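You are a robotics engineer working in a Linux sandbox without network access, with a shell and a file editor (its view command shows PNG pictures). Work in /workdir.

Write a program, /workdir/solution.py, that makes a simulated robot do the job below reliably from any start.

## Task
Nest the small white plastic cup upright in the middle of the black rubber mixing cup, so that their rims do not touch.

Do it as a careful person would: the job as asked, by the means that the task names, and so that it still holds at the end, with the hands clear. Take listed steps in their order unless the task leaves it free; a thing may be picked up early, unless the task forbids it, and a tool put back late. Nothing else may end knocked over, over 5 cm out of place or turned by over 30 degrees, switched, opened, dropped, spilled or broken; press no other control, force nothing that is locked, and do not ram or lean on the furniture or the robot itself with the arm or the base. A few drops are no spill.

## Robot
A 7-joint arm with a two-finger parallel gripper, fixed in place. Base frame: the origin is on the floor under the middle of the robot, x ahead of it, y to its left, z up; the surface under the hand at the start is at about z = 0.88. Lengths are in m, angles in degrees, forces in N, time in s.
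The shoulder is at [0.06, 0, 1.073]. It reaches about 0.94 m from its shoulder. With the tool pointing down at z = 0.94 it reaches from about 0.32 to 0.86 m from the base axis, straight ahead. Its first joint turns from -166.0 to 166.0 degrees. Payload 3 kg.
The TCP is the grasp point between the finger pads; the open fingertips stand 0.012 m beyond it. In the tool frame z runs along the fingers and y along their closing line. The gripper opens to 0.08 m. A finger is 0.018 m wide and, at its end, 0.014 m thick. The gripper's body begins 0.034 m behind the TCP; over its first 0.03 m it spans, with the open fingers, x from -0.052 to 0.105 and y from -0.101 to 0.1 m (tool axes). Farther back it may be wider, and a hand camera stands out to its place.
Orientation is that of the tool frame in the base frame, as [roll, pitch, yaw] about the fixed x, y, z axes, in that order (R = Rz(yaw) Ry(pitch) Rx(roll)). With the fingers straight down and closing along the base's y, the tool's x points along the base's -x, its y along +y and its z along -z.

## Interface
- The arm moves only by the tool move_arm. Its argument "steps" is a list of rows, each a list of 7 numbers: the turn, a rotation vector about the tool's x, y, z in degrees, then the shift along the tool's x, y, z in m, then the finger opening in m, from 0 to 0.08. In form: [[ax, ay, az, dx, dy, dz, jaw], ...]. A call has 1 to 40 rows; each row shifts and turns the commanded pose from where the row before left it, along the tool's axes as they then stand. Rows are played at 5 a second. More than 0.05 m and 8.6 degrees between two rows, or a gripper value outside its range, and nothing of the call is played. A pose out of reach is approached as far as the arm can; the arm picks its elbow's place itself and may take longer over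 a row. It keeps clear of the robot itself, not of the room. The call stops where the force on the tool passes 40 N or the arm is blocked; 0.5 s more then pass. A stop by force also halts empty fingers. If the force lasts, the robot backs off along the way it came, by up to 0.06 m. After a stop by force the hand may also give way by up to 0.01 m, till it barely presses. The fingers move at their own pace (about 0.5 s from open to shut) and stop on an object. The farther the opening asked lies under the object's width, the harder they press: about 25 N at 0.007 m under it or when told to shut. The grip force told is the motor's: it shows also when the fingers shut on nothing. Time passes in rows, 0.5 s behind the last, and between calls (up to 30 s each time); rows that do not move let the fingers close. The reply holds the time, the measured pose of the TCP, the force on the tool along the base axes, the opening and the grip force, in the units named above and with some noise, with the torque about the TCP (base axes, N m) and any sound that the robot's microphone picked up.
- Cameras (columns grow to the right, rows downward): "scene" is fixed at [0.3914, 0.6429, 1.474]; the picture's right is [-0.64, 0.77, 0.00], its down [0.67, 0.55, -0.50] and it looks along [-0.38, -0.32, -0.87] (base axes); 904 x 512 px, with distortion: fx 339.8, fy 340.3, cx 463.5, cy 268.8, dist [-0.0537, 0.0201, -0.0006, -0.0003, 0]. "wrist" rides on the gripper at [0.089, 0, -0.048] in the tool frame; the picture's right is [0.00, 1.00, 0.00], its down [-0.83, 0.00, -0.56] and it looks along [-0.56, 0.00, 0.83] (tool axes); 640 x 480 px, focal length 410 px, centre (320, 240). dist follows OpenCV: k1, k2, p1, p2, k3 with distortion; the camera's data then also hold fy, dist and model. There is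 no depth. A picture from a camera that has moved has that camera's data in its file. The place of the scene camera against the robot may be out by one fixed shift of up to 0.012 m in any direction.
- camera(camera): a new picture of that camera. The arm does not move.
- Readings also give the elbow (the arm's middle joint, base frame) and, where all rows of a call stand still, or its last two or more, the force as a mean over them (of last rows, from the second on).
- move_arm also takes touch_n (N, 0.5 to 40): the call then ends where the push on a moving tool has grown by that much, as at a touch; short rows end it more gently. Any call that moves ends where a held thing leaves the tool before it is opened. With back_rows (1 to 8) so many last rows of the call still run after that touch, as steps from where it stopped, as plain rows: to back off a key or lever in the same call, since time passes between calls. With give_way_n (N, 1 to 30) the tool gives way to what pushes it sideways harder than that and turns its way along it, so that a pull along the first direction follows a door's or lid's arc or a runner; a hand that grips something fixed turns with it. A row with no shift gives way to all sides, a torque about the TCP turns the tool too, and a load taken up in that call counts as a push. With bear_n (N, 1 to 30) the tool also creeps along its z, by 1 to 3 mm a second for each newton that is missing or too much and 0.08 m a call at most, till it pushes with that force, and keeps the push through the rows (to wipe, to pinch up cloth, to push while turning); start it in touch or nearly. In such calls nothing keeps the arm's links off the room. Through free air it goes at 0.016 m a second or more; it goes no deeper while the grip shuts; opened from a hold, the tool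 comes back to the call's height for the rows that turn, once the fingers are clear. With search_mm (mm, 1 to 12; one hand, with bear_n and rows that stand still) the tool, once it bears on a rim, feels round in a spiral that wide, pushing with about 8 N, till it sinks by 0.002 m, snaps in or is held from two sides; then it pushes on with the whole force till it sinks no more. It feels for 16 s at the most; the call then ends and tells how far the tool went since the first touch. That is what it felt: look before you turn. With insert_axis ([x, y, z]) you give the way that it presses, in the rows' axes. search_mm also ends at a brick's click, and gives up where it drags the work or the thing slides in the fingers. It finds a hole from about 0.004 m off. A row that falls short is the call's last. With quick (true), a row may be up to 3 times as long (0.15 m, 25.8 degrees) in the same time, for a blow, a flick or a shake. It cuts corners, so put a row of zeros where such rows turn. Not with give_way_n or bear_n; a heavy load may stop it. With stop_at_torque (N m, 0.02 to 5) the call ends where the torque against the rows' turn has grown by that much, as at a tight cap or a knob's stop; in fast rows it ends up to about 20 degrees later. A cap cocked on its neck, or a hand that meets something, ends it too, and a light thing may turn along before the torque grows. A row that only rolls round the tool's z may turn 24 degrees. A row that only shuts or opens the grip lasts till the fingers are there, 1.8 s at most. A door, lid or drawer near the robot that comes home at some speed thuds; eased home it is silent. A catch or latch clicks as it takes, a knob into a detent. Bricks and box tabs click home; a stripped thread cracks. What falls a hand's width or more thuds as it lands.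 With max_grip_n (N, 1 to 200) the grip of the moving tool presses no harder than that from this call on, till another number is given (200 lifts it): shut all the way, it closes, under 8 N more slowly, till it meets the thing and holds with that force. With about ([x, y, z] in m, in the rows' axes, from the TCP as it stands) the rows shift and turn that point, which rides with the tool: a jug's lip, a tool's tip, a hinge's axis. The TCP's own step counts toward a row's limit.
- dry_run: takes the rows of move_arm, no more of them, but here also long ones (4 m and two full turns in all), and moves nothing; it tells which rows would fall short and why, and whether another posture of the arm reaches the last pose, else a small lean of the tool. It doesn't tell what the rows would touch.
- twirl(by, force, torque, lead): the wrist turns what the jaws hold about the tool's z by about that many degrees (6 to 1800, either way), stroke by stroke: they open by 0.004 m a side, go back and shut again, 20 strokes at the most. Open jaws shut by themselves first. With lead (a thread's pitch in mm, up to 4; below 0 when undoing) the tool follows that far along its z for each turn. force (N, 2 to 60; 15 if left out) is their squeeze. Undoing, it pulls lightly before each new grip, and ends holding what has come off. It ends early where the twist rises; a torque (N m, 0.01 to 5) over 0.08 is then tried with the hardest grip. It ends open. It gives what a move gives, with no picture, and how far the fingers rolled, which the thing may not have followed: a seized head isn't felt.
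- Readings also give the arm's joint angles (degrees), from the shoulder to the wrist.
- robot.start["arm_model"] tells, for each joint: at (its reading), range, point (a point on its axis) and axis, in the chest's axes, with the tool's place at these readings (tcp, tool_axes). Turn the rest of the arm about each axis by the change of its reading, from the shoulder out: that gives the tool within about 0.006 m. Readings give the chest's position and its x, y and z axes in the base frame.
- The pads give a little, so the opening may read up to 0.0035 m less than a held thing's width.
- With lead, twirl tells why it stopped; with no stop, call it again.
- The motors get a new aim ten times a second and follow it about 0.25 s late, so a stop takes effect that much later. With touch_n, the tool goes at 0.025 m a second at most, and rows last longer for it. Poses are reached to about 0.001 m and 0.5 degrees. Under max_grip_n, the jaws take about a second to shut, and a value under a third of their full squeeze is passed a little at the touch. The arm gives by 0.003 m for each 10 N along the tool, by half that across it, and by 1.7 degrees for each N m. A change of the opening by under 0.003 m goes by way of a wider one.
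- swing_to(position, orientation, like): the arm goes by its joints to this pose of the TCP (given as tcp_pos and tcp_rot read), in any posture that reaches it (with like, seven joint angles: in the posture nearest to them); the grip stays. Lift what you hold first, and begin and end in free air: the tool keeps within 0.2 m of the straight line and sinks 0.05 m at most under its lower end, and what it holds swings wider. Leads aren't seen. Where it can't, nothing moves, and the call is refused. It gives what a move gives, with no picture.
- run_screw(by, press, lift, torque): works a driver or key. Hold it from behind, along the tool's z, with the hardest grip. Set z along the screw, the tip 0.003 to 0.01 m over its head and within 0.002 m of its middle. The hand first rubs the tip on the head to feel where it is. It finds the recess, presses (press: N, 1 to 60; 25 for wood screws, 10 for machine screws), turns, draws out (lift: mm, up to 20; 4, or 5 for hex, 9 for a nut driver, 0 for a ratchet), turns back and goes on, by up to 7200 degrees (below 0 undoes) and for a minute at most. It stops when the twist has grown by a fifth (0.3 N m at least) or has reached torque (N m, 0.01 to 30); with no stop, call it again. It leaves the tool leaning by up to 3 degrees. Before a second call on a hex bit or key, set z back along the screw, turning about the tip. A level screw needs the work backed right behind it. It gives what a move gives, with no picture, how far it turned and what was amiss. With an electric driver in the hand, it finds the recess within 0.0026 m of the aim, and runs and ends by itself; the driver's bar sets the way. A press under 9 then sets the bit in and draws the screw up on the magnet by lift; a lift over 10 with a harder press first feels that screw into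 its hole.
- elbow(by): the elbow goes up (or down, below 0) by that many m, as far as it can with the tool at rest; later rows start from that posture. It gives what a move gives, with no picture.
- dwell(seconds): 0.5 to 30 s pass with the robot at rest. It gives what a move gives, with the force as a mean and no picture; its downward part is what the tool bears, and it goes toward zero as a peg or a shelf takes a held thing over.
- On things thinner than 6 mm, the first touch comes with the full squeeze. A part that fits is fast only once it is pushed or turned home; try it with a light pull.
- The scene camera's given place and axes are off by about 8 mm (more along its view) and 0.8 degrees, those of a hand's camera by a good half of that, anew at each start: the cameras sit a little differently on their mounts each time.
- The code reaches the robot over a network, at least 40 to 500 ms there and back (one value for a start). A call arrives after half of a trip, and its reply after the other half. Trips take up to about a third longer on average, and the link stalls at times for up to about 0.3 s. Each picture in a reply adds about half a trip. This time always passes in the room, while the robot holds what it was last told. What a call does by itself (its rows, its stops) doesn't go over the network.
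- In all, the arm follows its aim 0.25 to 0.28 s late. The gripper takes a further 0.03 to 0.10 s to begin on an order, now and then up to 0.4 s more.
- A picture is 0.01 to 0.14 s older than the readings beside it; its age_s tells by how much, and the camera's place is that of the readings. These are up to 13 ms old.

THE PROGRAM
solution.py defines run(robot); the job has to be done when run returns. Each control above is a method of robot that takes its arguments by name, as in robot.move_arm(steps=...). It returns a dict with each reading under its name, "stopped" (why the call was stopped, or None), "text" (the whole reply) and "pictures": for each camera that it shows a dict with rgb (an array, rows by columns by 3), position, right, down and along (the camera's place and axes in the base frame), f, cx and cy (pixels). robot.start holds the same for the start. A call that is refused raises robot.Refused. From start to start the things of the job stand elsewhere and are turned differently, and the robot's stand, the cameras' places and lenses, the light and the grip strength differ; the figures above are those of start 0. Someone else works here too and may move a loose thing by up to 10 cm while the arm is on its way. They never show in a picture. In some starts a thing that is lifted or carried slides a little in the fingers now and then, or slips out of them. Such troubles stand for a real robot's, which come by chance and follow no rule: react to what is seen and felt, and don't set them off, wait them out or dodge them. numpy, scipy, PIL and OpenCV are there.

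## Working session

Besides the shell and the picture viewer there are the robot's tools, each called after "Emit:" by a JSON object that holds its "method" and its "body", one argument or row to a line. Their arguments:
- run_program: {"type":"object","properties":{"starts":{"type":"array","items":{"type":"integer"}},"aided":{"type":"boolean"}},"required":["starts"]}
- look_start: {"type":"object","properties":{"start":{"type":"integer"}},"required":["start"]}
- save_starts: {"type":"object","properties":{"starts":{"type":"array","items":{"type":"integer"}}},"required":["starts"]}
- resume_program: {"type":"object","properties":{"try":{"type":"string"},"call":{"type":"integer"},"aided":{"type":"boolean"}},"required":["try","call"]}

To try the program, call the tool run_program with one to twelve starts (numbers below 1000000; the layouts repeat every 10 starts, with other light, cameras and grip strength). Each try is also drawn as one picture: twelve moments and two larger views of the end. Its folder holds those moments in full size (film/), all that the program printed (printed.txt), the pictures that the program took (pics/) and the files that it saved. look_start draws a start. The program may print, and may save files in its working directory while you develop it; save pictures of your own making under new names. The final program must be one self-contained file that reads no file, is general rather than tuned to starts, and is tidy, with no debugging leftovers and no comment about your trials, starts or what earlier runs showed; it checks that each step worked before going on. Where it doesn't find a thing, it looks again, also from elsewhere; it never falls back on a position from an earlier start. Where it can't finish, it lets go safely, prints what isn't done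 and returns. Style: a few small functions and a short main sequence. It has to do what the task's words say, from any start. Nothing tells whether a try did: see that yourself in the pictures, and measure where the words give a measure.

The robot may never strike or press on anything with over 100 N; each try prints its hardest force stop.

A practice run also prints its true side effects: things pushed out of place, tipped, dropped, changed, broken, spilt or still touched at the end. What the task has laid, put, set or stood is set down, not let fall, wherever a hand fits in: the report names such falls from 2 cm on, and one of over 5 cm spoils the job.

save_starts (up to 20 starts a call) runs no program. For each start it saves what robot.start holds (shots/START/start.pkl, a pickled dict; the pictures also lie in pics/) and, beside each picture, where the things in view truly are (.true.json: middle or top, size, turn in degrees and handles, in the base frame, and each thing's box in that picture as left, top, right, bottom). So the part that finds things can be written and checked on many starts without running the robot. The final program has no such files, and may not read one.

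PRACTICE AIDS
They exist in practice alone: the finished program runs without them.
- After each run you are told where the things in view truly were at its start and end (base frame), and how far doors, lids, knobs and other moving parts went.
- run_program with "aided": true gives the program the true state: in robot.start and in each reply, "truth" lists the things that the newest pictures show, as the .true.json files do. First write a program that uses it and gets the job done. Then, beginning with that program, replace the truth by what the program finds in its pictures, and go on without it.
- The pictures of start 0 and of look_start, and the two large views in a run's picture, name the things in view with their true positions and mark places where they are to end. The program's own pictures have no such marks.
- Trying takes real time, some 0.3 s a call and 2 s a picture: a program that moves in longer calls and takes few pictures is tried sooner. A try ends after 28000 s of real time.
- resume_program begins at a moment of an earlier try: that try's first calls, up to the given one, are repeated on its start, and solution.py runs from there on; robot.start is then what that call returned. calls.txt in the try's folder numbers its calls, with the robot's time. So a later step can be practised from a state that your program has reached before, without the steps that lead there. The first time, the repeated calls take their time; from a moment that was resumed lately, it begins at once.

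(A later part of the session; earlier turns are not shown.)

View /tmp/a.png

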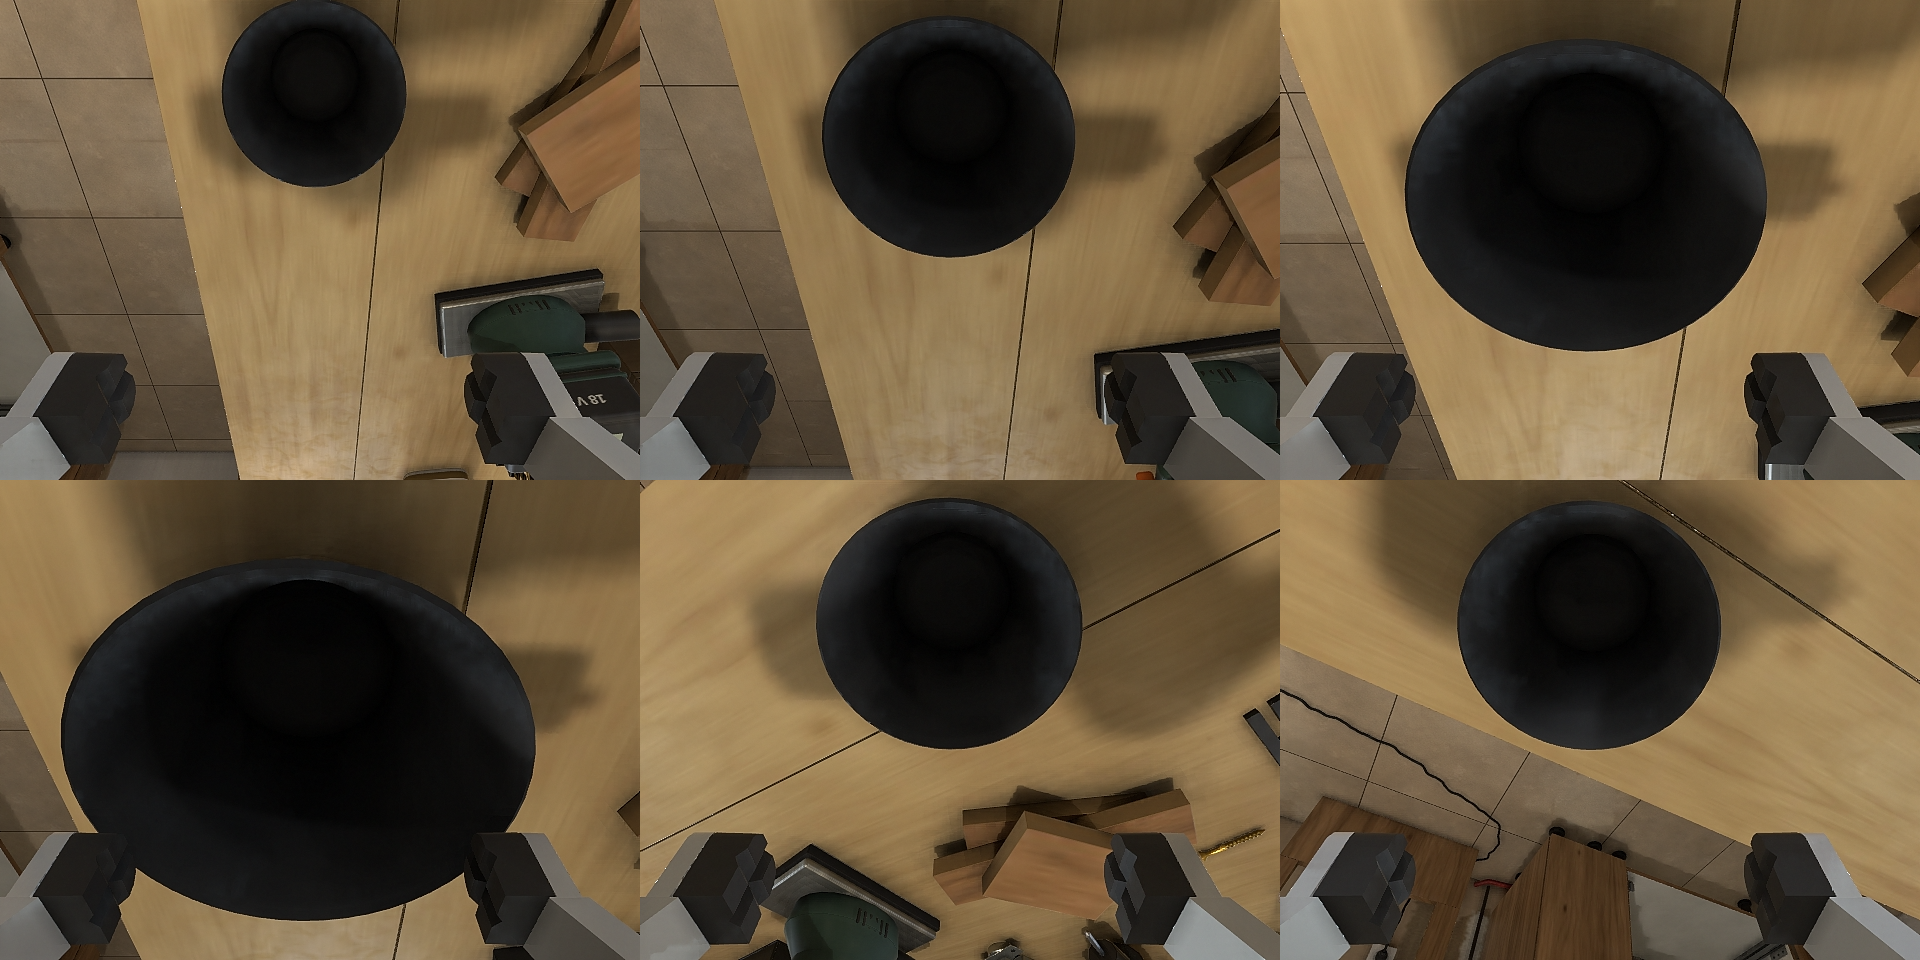

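View /tmp/b.png

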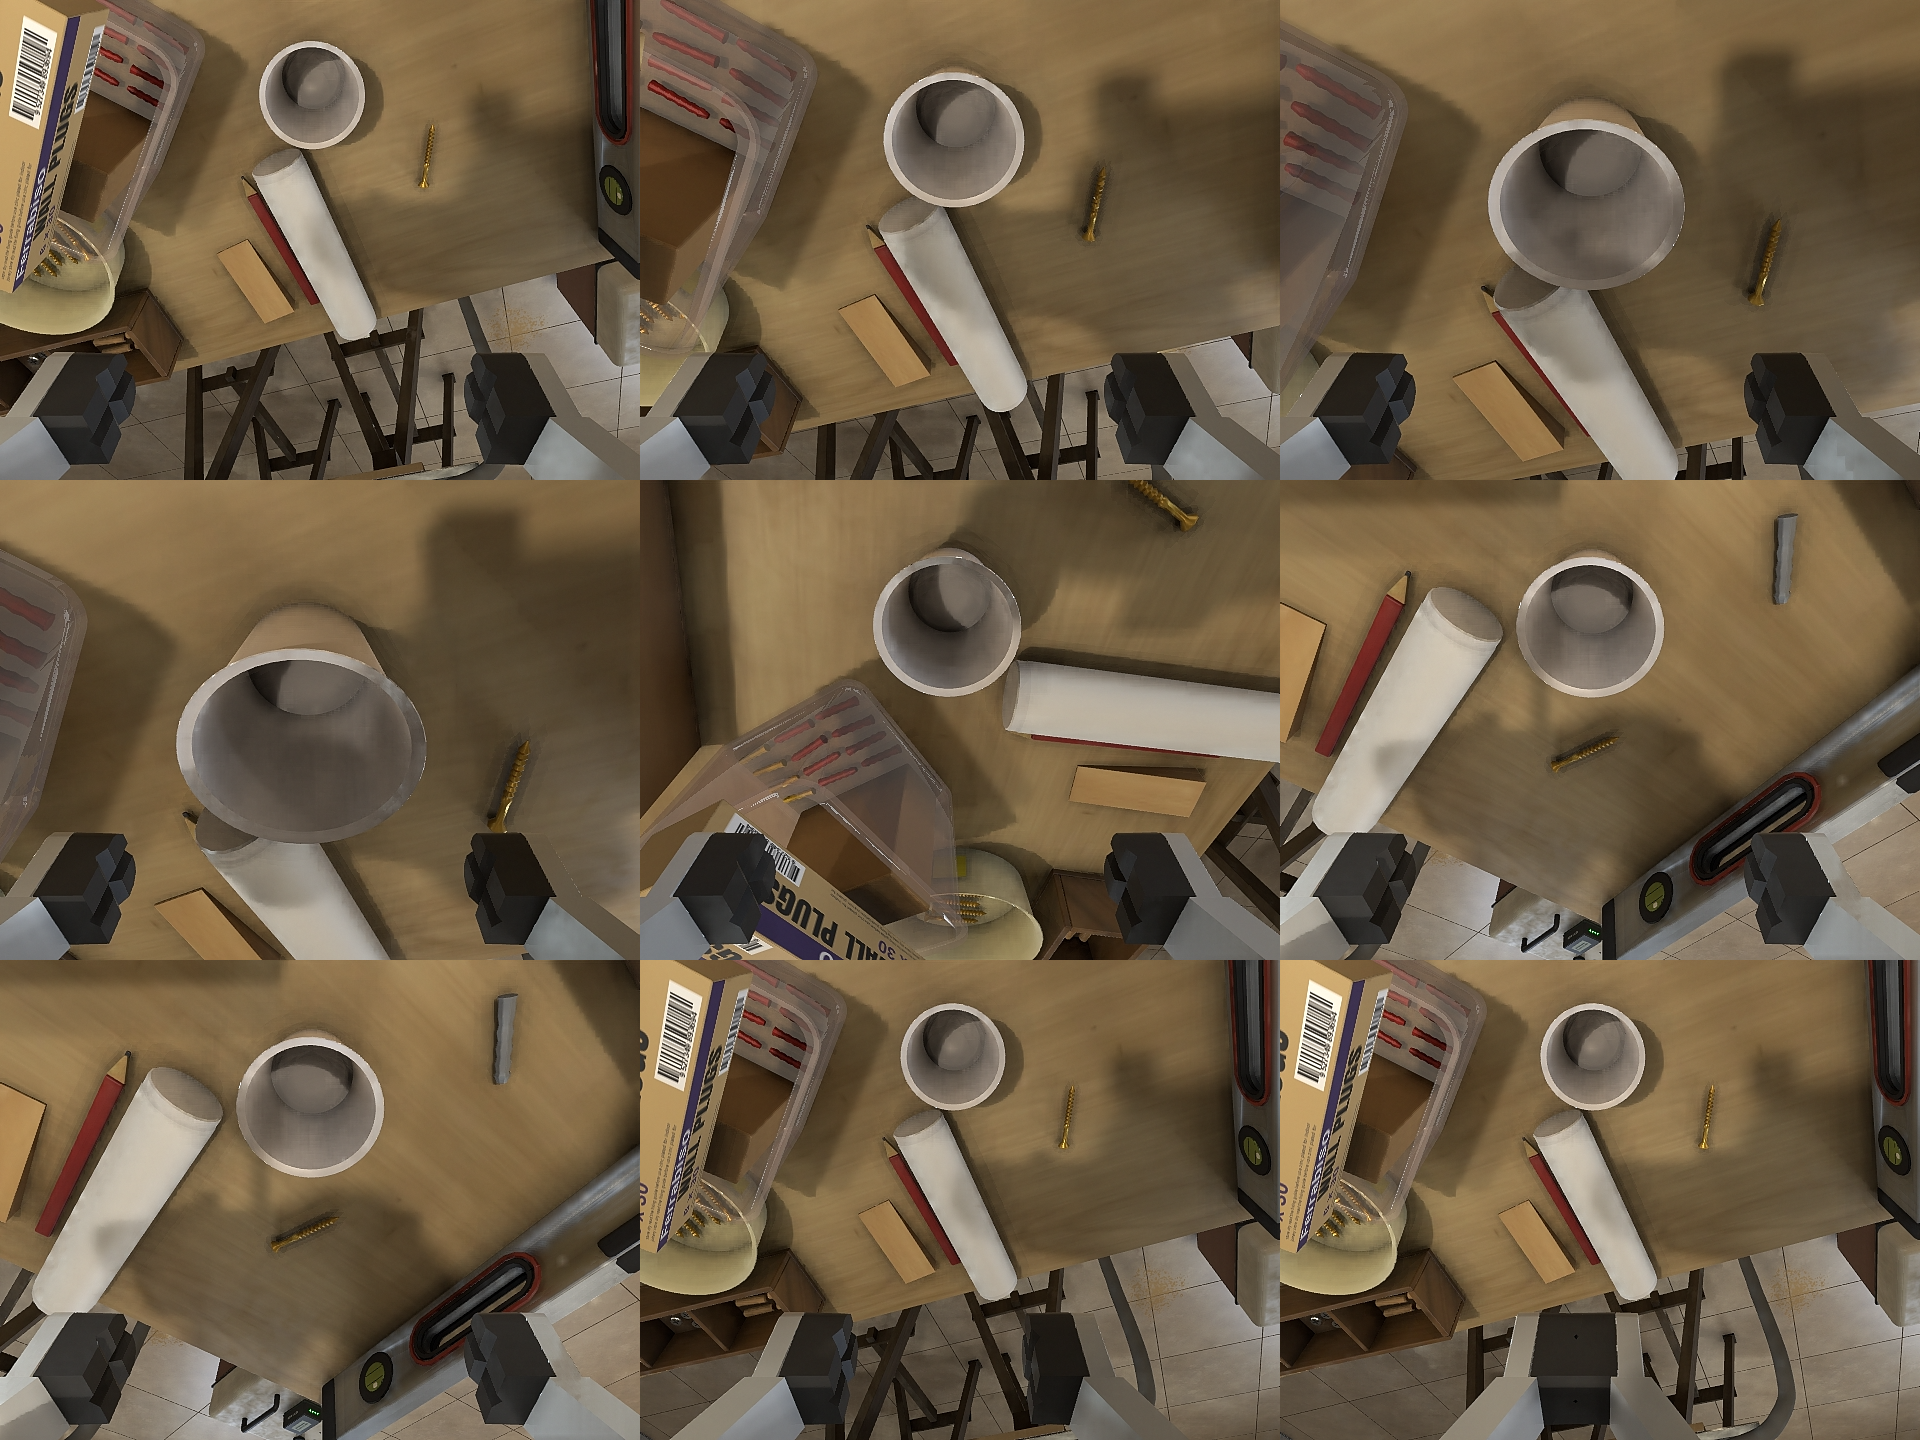

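```bash
cd /workdir; mkdir -p dev; cat > dev/geo0.py <<'E'
import pickle,numpy as np,cv2
from scipy.optimize import least_squares
from scipy.spatial.transform import Rotation as Rot
from scipy.ndimage import map_coordinates, gaussian_filter
L=pickle.load(open('runs/002_start0/log.pkl','rb'))
V=[(t,r['pictures']['wrist']) for t,r,_ in L if 'wrist' in r['pictures']]
def proj(p,X,m):
    R=np.array([p['right'],p['down'],p['along']])
    Y=Rot.from_rotvec(m[3:6]).apply((X-p['position'])@R.T-m[:3])
    return np.c_[p['cx']+p['f']*Y[:,0]/Y[:,2],p['cy']+p['f']*Y[:,1]/Y[:,2]]
a=np.linspace(0,2*np.pi,120,endpoint=False)
def circ(c,r,e=(0,0)): 
    rr=r+e[0]*np.cos(2*a)+e[1]*np.sin(2*a)
    return np.c_[c[0]+rr*np.cos(a),c[1]+rr*np.sin(a),np.full(len(a),c[2])]
def edges(img,uv,w):
    t=np.roll(uv,-1,0)-np.roll(uv,1,0); n=np.c_[t[:,1],-t[:,0]]; n/=np.linalg.norm(n,axis=1)[:,None]
    n*=np.sign(((uv-uv.mean(0))*n).sum(1))[:,None]
    s=np.arange(-w,w+.01,.25)
    P=uv[:,None]+n[:,None]*s[None,:,None]
    g=np.gradient(map_coordinates(img,[P[...,1],P[...,0]],order=1,mode='nearest'),axis=1)
    k=g.argmax(1)
    return uv+n*s[k][:,None],n,g.max(1)
def model(x,t):
    return circ((*x[6:8],x[8]),x[9],x[10:12]) if t=='b' else circ((*x[12:14],x[14]),x[15],x[16:18])
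x=np.array([0.005,0,0,0,0,0,.66,.176,.961,.061,0,0,.265,.7,.948,.0365,0,0])
for w in (20,10,5,3):
    obs=[]
    for t,p in V[:12]:
        f=gaussian_filter(p['rgb'].astype(float),(.7,.7,0))
        img=f[...,0] if t=='b' else -np.log(f[...,2]+5)+np.log(f[...,0]+5)
        q,n,g=edges(img,proj(p,model(x,t),x),w); obs.append((t,p,q,n))
    def res(x): return np.concatenate([((proj(p,model(x,t),x)-q)*n).sum(1) for t,p,q,n in obs]+[[(x[8]-.961)*1e4]])
    s=least_squares(res,x,loss='cauchy',f_scale=w/8,x_scale=1e-3);x=s.x
    print(w,np.round(x,4),np.median(abs(s.fun)))
print('rot deg',np.degrees(x[3:6]))
pickle.dump(x,open('dev/x0.pkl','wb'))
# overlays
def draw(im,uv,col): cv2.polylines(im,[np.round((uv+.5)*2*16-8).astype(np.int32)],True,col,1,cv2.LINE_AA,4)
out=[]
for i in (0,2,3,7,8,9):
    t,p=V[i]; im=p['rgb'][:,:,::-1].astype(float)
    if t=='b': im=255*(im/255)**.45*1.5
    im=cv2.resize(np.clip(im,0,255).astype(np.uint8),None,fx=2,fy=2,interpolation=cv2.INTER_CUBIC)
    draw(im,proj(p,model(x,t),x),(0,255,0))
    if t=='b':
        draw(im,proj(p,circ((*x[6:8],.886),.035),x),(0,0,255))
    else:
        draw(im,proj(p,circ((*x[12:14],.88),.026),x),(0,0,255)); draw(im,proj(p,circ(x[12:15],.032),x),(255,0,0))
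    out.append(im[:900,100:1100])
cv2.imwrite('/tmp/a.png',np.vstack([np.hstack(out[1:3]),np.hstack(out[4:6])]))
E
python3 dev/geo0.py
```

```text
20 [ 3.800e-02  9.300e-03  3.700e-03  2.940e-02  2.205e-01 -3.149e-01
  6.599e-01  1.770e-01  9.610e-01  6.580e-02 -3.000e-04 -0.000e+00
  2.650e-01  7.013e-01  9.449e-01  3.950e-02 -2.000e-04  2.000e-04] 1.2186651197014093
10 [ 2.250e-02  1.220e-02  3.700e-03  1.900e-03  1.232e-01 -1.825e-01
  6.599e-01  1.771e-01  9.610e-01  6.260e-02 -1.000e-04 -2.000e-04
  2.650e-01  7.013e-01  9.465e-01  3.760e-02 -0.000e+00 -1.000e-04] 0.3121255893734194
5 [ 8.600e-03  1.020e-02  2.100e-03  1.200e-03  2.420e-02 -3.640e-02
  6.600e-01  1.771e-01  9.610e-01  6.270e-02  1.000e-04 -1.000e-04
  2.650e-01  7.012e-01  9.469e-01  3.770e-02  0.000e+00 -0.000e+00] 0.2557568284849383
3 [ 0.0125  0.0111  0.0027 -0.001   0.0527 -0.0794  0.6599  0.1771  0.961
  0.0618  0.     -0.      0.265   0.7012  0.947   0.037   0.     -0.    ] 0.27252188181051784
rot deg [-0.05631488  3.01831705 -4.55086917]
```

View /tmp/a.png

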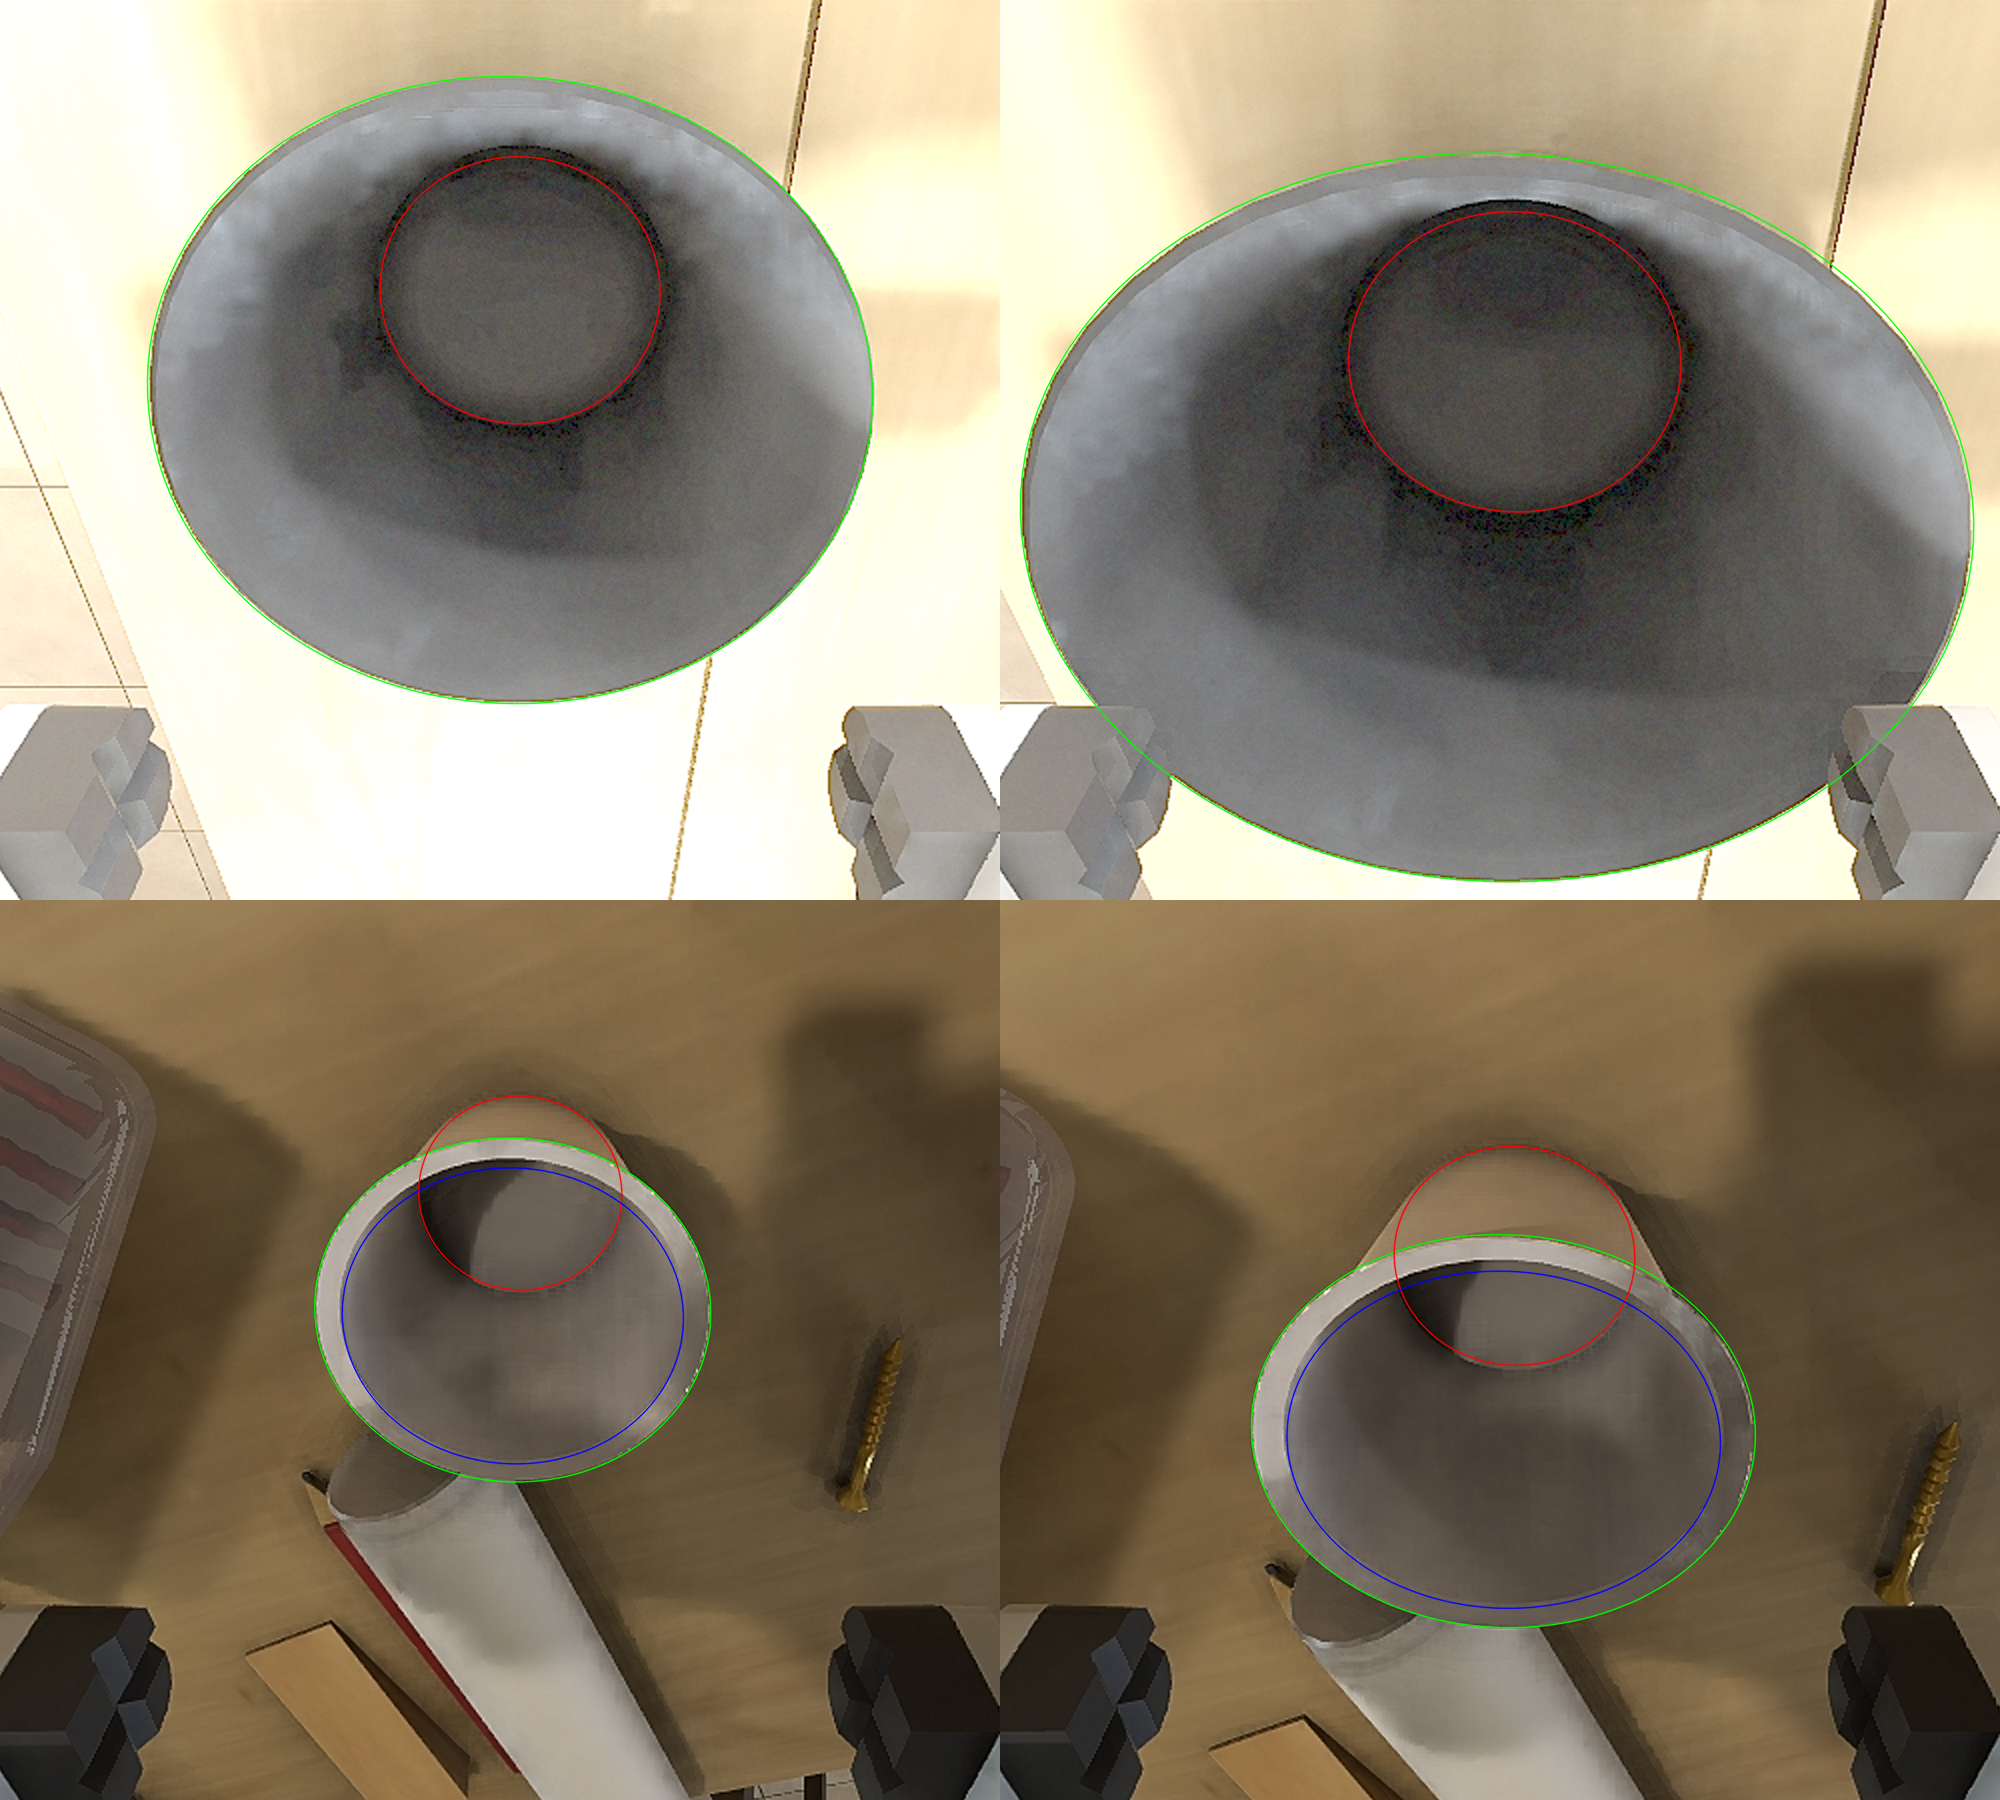

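```bash
cd /workdir; python3 -c "
import pickle,numpy as np,cv2
from scipy.spatial.transform import Rotation as Rot
ims=[]
for s in range(20):
    d=pickle.load(open(f'shots/{s}/start.pkl','rb')); p=d['pictures']['wrist']
    im=p['rgb'][:,:,::-1].copy(); cv2.putText(im,str(s),(10,30),0,1,(0,255,0),2)
    for y in (-.04,.04):
        for x in (-.009,.009):
            for z in (.012,-.009):
                X=np.array([x,y,z])-[.089,0,-.048]; dep=X@[-.5612,0,.8277]
                cv2.circle(im,(int(320+410*X[1]/dep),int(240+410*(X@[-.8277,0,-.5612])/dep)),4,(0,255,0),-1)
    ims.append(cv2.resize(im,None,fx=.6,fy=.6,interpolation=cv2.INTER_AREA))
    print(s,np.round(p['position']-d['tcp_pos'],4),p['along'],p['right'])
cv2.imwrite('/tmp/a.png',np.vstack([np.hstack(ims[i:i+5]) for i in range(0,20,5)]))
"
```

```text
0 [-0.0889  0.0013  0.0479] [ 5.612e-01 -3.000e-04 -8.277e-01] [ 6.e-04  1.e+00 -0.e+00]
1 [-0.0859  0.001   0.0498] [ 5.620e-01  5.000e-04 -8.271e-01] [-5.e-04  1.e+00  3.e-04]
2 [-0.0853  0.0006  0.0499] [ 5.625e-01 -5.000e-04 -8.267e-01] [ 2.e-04  1.e+00 -5.e-04]
3 [-0.0854  0.0008  0.05  ] [ 5.640e-01 -1.000e-04 -8.258e-01] [1.3e-03 1.0e+00 8.0e-04]
4 [-0.0852  0.0001  0.0497] [ 0.5623 -0.0009 -0.8269] [ 1.1e-03  1.0e+00 -3.0e-04]
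5 [-0.086   0.0011  0.0497] [ 5.629e-01  5.000e-04 -8.266e-01] [-9.e-04  1.e+00 -0.e+00]
6 [-0.0868 -0.0005  0.0499] [ 5.621e-01 -1.000e-04 -8.271e-01] [-8.e-04  1.e+00 -7.e-04]
7 [-0.0871 -0.0002  0.0497] [ 5.623e-01 -1.000e-04 -8.269e-01] [8.e-04 1.e+00 3.e-04]
8 [-0.0862 -0.0007  0.0501] [ 5.614e-01 -5.000e-04 -8.276e-01] [1.e-03 1.e+00 1.e-04]
9 [-0.0875  0.0001  0.05  ] [ 5.631e-01 -4.000e-04 -8.263e-01] [-0.0013  1.     -0.0012]
10 [-0.0867  0.0007  0.0498] [ 5.623e-01 -2.000e-04 -8.269e-01] [-6.e-04  1.e+00 -7.e-04]
11 [-0.0867  0.0005  0.0502] [ 0.5627 -0.002  -0.8267] [ 0.0017  1.     -0.0012]
12 [-0.0866 -0.0002  0.0492] [ 0.5626 -0.     -0.8267] [-7.e-04  1.e+00 -5.e-04]
13 [-0.0852  0.0002  0.0499] [ 0.5613  0.001  -0.8277] [1.0e-04 1.0e+00 1.3e-03]
14 [-0.0867  0.0003  0.0498] [ 0.5629 -0.0013 -0.8265] [-0.001   1.     -0.0022]
15 [-0.0866  0.0009  0.05  ] [ 0.5609  0.0012 -0.8279] [0.     1.     0.0015]
16 [-0.0865  0.0007  0.0499] [ 5.632e-01  3.000e-04 -8.264e-01] [-1.1e-03  1.0e+00 -4.0e-04]
17 [-0.0857 -0.0007  0.0499] [ 0.5615 -0.0009 -0.8275] [1.7e-03 1.0e+00 1.0e-04]
18 [-0.0862 -0.0008  0.0498] [ 0.562  -0.0014 -0.8271] [ 7.0e-04  1.0e+00 -1.3e-03]
19 [-0.0855  0.0002  0.0499] [ 5.624e-01 -1.000e-04 -8.268e-01] [ 1.e-04  1.e+00 -1.e-04]
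```

View /tmp/a.png

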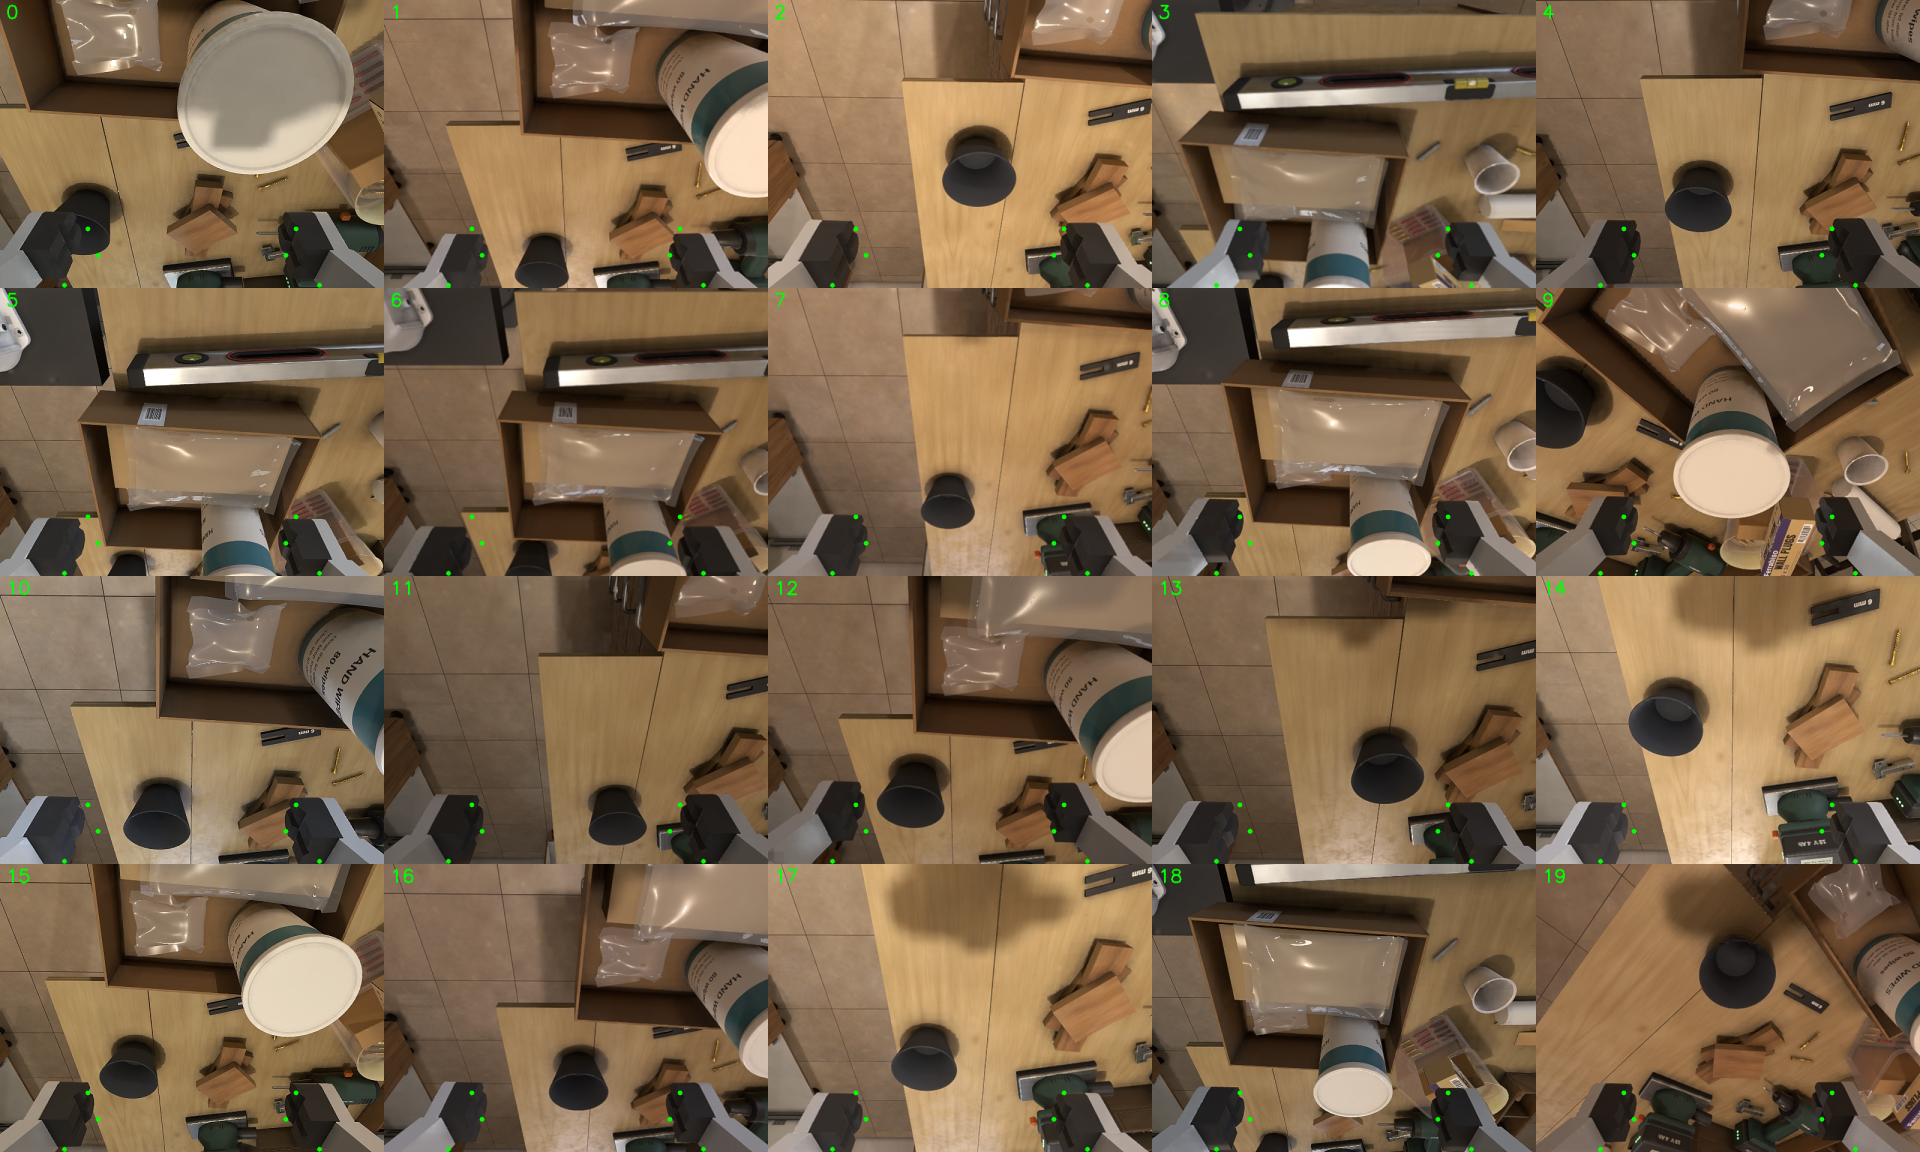

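```bash
cd /workdir; cat > dev/common.py <<'E'
import numpy as np, pickle
from scipy.spatial.transform import Rotation as Rot

def pose(r):
    return np.array(r['tcp_pos']), Rot.from_euler('xyz', r['tcp_rot'], degrees=True)

def down(yaw, tilt=0, lean=0):
    return Rot.from_euler('xyz', [180, 0, 180 + yaw], degrees=True) * Rot.from_euler('xy', [lean, tilt], degrees=True)

class Arm:
    def __init__(s, robot):
        s.robot, s.r, s.jaw, s.log = robot, robot.start, 0.08, []
    def rows(s, p, R, step):
        p0, R0 = pose(s.r)
        rv = (R0.inv() * R).as_rotvec()
        n = int(max(np.ceil(np.linalg.norm(p - p0) / step), np.ceil(np.degrees(np.linalg.norm(rv)) / 8), 1))
        return [[float(x) for x in [*np.degrees(rv / n), *(R0 * Rot.from_rotvec(rv * i / n)).inv().apply((p - p0) / n), s.jaw]] for i in range(n)]
    def go(s, p, R, step=0.04, still=1, **kw):
        s.r = s.robot.move_arm(steps=s.rows(np.array(p), R, step) + still * [[0] * 6 + [s.jaw]], **kw)
        print('go', np.round(p, 4), s.r['tcp_pos'], s.r['tcp_rot'], s.r['stopped'], s.r['joint angles'], s.r['elbow'], 'F', s.r['ft_force'], s.r['gripper_width'], s.r['clock'])
    def grip(s, j, **kw):
        s.jaw = j
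        s.r = s.robot.move_arm(steps=[[0] * 6 + [j]] * 3, **kw)
        print('grip', j, s.r['gripper_width'], s.r['grip_force'], s.r['stopped'], s.r.get('mean force'), s.r['tcp_pos'])
    def snap(s, tag, cam='wrist'):
        r = s.robot.camera(camera=cam)
        s.log.append((tag, r, s.r))
        pickle.dump(s.log, open('log.pkl', 'wb'))
        T = {t['name']: t for t in r.get('truth', [])}
        print('snap', tag, [(n, t['centre'], t.get('tilt'), t.get('foot_top_z')) for n, t in T.items() if 'cup' in n])
        return T
E
cat dev/common.py > solution.py; cat >> solution.py <<'E'

def run(robot):
    T = {t['name']: t for t in robot.start['truth']}
    a = Arm(robot)
    b = np.array(T['rubber mixing cup']['centre']); w = np.array(T['plastic cup']['centre'])
    cam = robot.start['pictures']['scene']['position']
    for dz in (0.25, 0.2):
        print(robot.dry_run(steps=a.rows(cam - [0.02, 0.04, dz], down(60), 0.04))['text'])
    a.go([0.55, 0.1, 1.22], down(0))
    a.go([0.55, 0.1, 1.25], down(120))
    a.go([0.55, 0.1, 1.30], down(120, 60)); a.snap('mast')
    a.go([0.55, 0.1, 1.30], down(120, 90)); a.snap('mast')
    a.go([0.55, 0.1, 1.25], down(120))
    a.go([0.55, 0.1, 1.19], down(0))
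    def pinch(c, depth):
        th = np.arctan2(c[1], c[0] - 0.06)
        u = -np.array([np.cos(th), np.sin(th), 0])
        R = down(np.degrees(th) - 90, 0, -8.8)
        z = R.apply([0, 0, 1])
        return c + 0.0342 * u + z * (depth - 0.012), R, z
    p, R, z = pinch(np.array([w[0], w[1], 0.948]), 0.015)
    print(z, R.apply([1, 0, 0]))
    a.jaw = 0.03
    a.go(p - z * 0.24, R)
    a.go(p - z * 0.05, R); a.snap('pre')
    a.go(p, R, step=0.01, touch_n=4, still=0); a.snap('at')
    a.grip(0.0); a.snap('held')
    a.go(p - z * 0.05, R); a.snap('held')
    a.go(p - z * 0.24, R); a.snap('held')
    p, R, z = pinch(np.array([b[0], b[1], 0.954]), 0.015)
    a.go(p + [0, 0, 0.23], R); a.snap('held')
    a.go(p + [0, 0, 0.09], R); a.snap('held')
    a.go(p + [0, 0, 0.02], R); a.snap('held')
    a.go(p + [0, 0, -0.01], R, step=0.002, touch_n=2, still=0); print(a.r['text']); a.snap('down')
    a.grip(0.008); a.snap('open')
    p = pose(a.r)[0]
    a.go(p - z * 0.03, R, step=0.005); a.snap('up')
    a.go(p - z * 0.12, R); a.snap('up')
E
```

```text
(no output)
```

Emit:
{"method": "run_program", "body": {
  "starts": [0],
  "aided": true
}}

```text
start 0: the program ran to its end; ended at 48 s after 35 calls; force stops 0; side effects: none; picture: runs/003_start0/film.png
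truly, at the start (base frame, m): plastic cup middle [0.265, 0.7, 0.914], turned -90.0 degrees; rubber mixing cup middle [0.66, 0.176, 0.92], turned 81.0 degrees; lid middle [0.342, 0.44, 1.08], turned -90.0 degrees; hand wipe tub middle [0.342, 0.44, 0.982], turned -90.0 degrees; cover cap bag middle [0.202, 0.389, 0.974]; fittings carton middle [0.265, 0.37, 0.929], turned -94.0 degrees; shelf pin bag middle [0.325, 0.292, 0.901]; hinge pack middle [0.197, 0.375, 0.921], turned -94.0 degrees; wall plug box middle [0.42, 0.646, 1.026], turned -140.0 degrees; plastic packer middle [0.49, 0.41, 0.883], turned -75.0 degrees; wall plug middle [0.417, 0.568, 0.887], turned 131.0 degrees; wall plug middle [0.429, 0.579, 0.887], turned 124.0 degrees; wall plug tub middle [0.43, 0.635, 0.942], turned -50.0 degrees; wall plug middle [0.444, 0.59, 0.887], turned -50.0 degrees; wall plug middle [0.456, 0.601, 0.887], turned 123.0 degrees; hanger screw middle [0.55, 0.51, 0.884], turned 10.0 degrees
truly, at the end (base frame, m): plastic cup middle [0.65, 0.175, 0.918], turned -146.0 degrees; rubber mixing cup middle [0.66, 0.176, 0.92], turned 81.0 degrees; board offcut middle [0.69, 0.41, 0.925], turned -50.0 degrees; board offcut middle [0.69, 0.41, 0.907], turned -6.0 degrees; board offcut middle [0.69, 0.41, 0.889], turned -22.0 degrees; plastic packer middle [0.49, 0.41, 0.883], turned -75.0 degrees; shelf pin bag middle [0.325, 0.292, 0.901]; lid middle [0.342, 0.44, 1.08], turned -90.0 degrees; hand wipe tub middle [0.342, 0.44, 0.982], turned -90.0 degrees; hanger screw middle [0.55, 0.51, 0.884], turned 10.0 degrees; fittings carton middle [0.265, 0.37, 0.929], turned -94.0 degrees
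ing cup', [0.66, 0.176, 0.92], 0, [0.88, 0.961])]
go [0.6276 0.1665 1.041 ] [0.6282, 0.1668, 1.0424] [171.2, 0.3, 106.2] None [27.9, 5.1, -11.7, 119.2, 1.0, 47.1, 89.5] [0.1641, 0.0355, 1.3817] F [0.0, 0.7, -0.3] 0.0052 38.3
snap held [('plastic cup', [0.656, 0.175, 1.007], 7, [0.967, 1.047]), ('rubber mixing cup', [0.66, 0.176, 0.92], 0, [0.88, 0.961])]
go [0.6276 0.1665 0.971 ] [0.6264, 0.1669, 0.9706] [171.4, 0.1, 106.6] None [32.0, 10.9, -15.8, 123.4, 4.6, 37.6, 86.7] [0.1894, 0.0546, 1.3678] F [-0.2, -0.6, 0.0] 0.0052 39.7
snap held [('plastic cup', [0.654, 0.176, 0.935], 8, [0.895, 0.975]), ('rubber mixing cup', [0.66, 0.176, 0.92], 0, [0.88, 0.961])]
go [0.6276 0.1665 0.941 ] [0.6275, 0.1673, 0.9573] [171.4, 0.1, 106.6] stopped in row 9: the force on the tool changed by as much as was asked; the commanded pose now lies on the row's line, as far along as the tool got [31.8, 12.3, -15.5, 123.7, 5.3, 35.9, 86.2] [0.1951, 0.0595, 1.3654] F [-0.9, -1.0, 1.2] 0.0052 42.3
clock: 42.3
tcp_pos: [0.6275, 0.1673, 0.9573]
tcp_rot: [171.4, 0.1, 106.6]
ft_force: [-0.9, -1.0, 1.2]
ft_torque: [-0.04, -0.03, -0.05]
gripper_width: 0.0052
grip_force: 25.3
joint angles: [31.8, 12.3, -15.5, 123.7, 5.3, 35.9, 86.2]
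elbow: [0.1951, 0.0595, 1.3654]
joints allow a turn about the tool's z of: [70.0, -300.0]
chest position: [0.0, -0.0, 1.0731]
chest axes: [[1.0, 0.0, 0.0], [0.0, 1.0, 0.0], [0.0, 0.0, 1.0]]
stopped in row 9: the force on the tool changed by as much as was asked; the commanded pose now lies on the row's line, as far along as the tool got
snap down [('plastic cup', [0.655, 0.176, 0.922], 8, [0.881, 0.962]), ('rubber mixing cup', [0.66, 0.176, 0.92], 0, [0.88, 0.961])]
grip 0.008 0.0085 0.1 None [0.05, -0.03, 0.08] [0.6275, 0.1673, 0.9573]
snap open [('plastic cup', [0.654, 0.176, 0.921], 7, [0.882, 0.96]), ('rubber mixing cup', [0.66, 0.176, 0.92], 0, [0.88, 0.961])]
go [0.6231 0.166  0.9869] [0.6232, 0.1661, 0.9869] [171.1, 0.0, 106.3] None [32.1, 8.7, -15.9, 123.6, 3.7, 39.1, 87.6] [0.18, 0.0487, 1.3716] F [0.5, 0.7, 0.4] 0.0085 46.2
snap up [('plastic cup', [0.65, 0.175, 0.918], 0, [0.884, 0.952]), ('rubber mixing cup', [0.66, 0.176, 0.92], 0, [0.88, 0.961])]
go [0.6099 0.1621 1.0759] [0.6103, 0.161, 1.0758] [171.1, 0.0, 106.2] None [32.1, -0.2, -15.8, 120.6, -0.1, 50.7, 90.2] [0.1415, 0.024, 1.3871] F [-0.1, -0.9, 0.7] 0.0085 47.9
snap up [('plastic cup', [0.65, 0.175, 0.918], 0, [0.884, 0.952]), ('rubber mixing cup', [0.66, 0.176, 0.92], 0, [0.88, 0.961])]
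```

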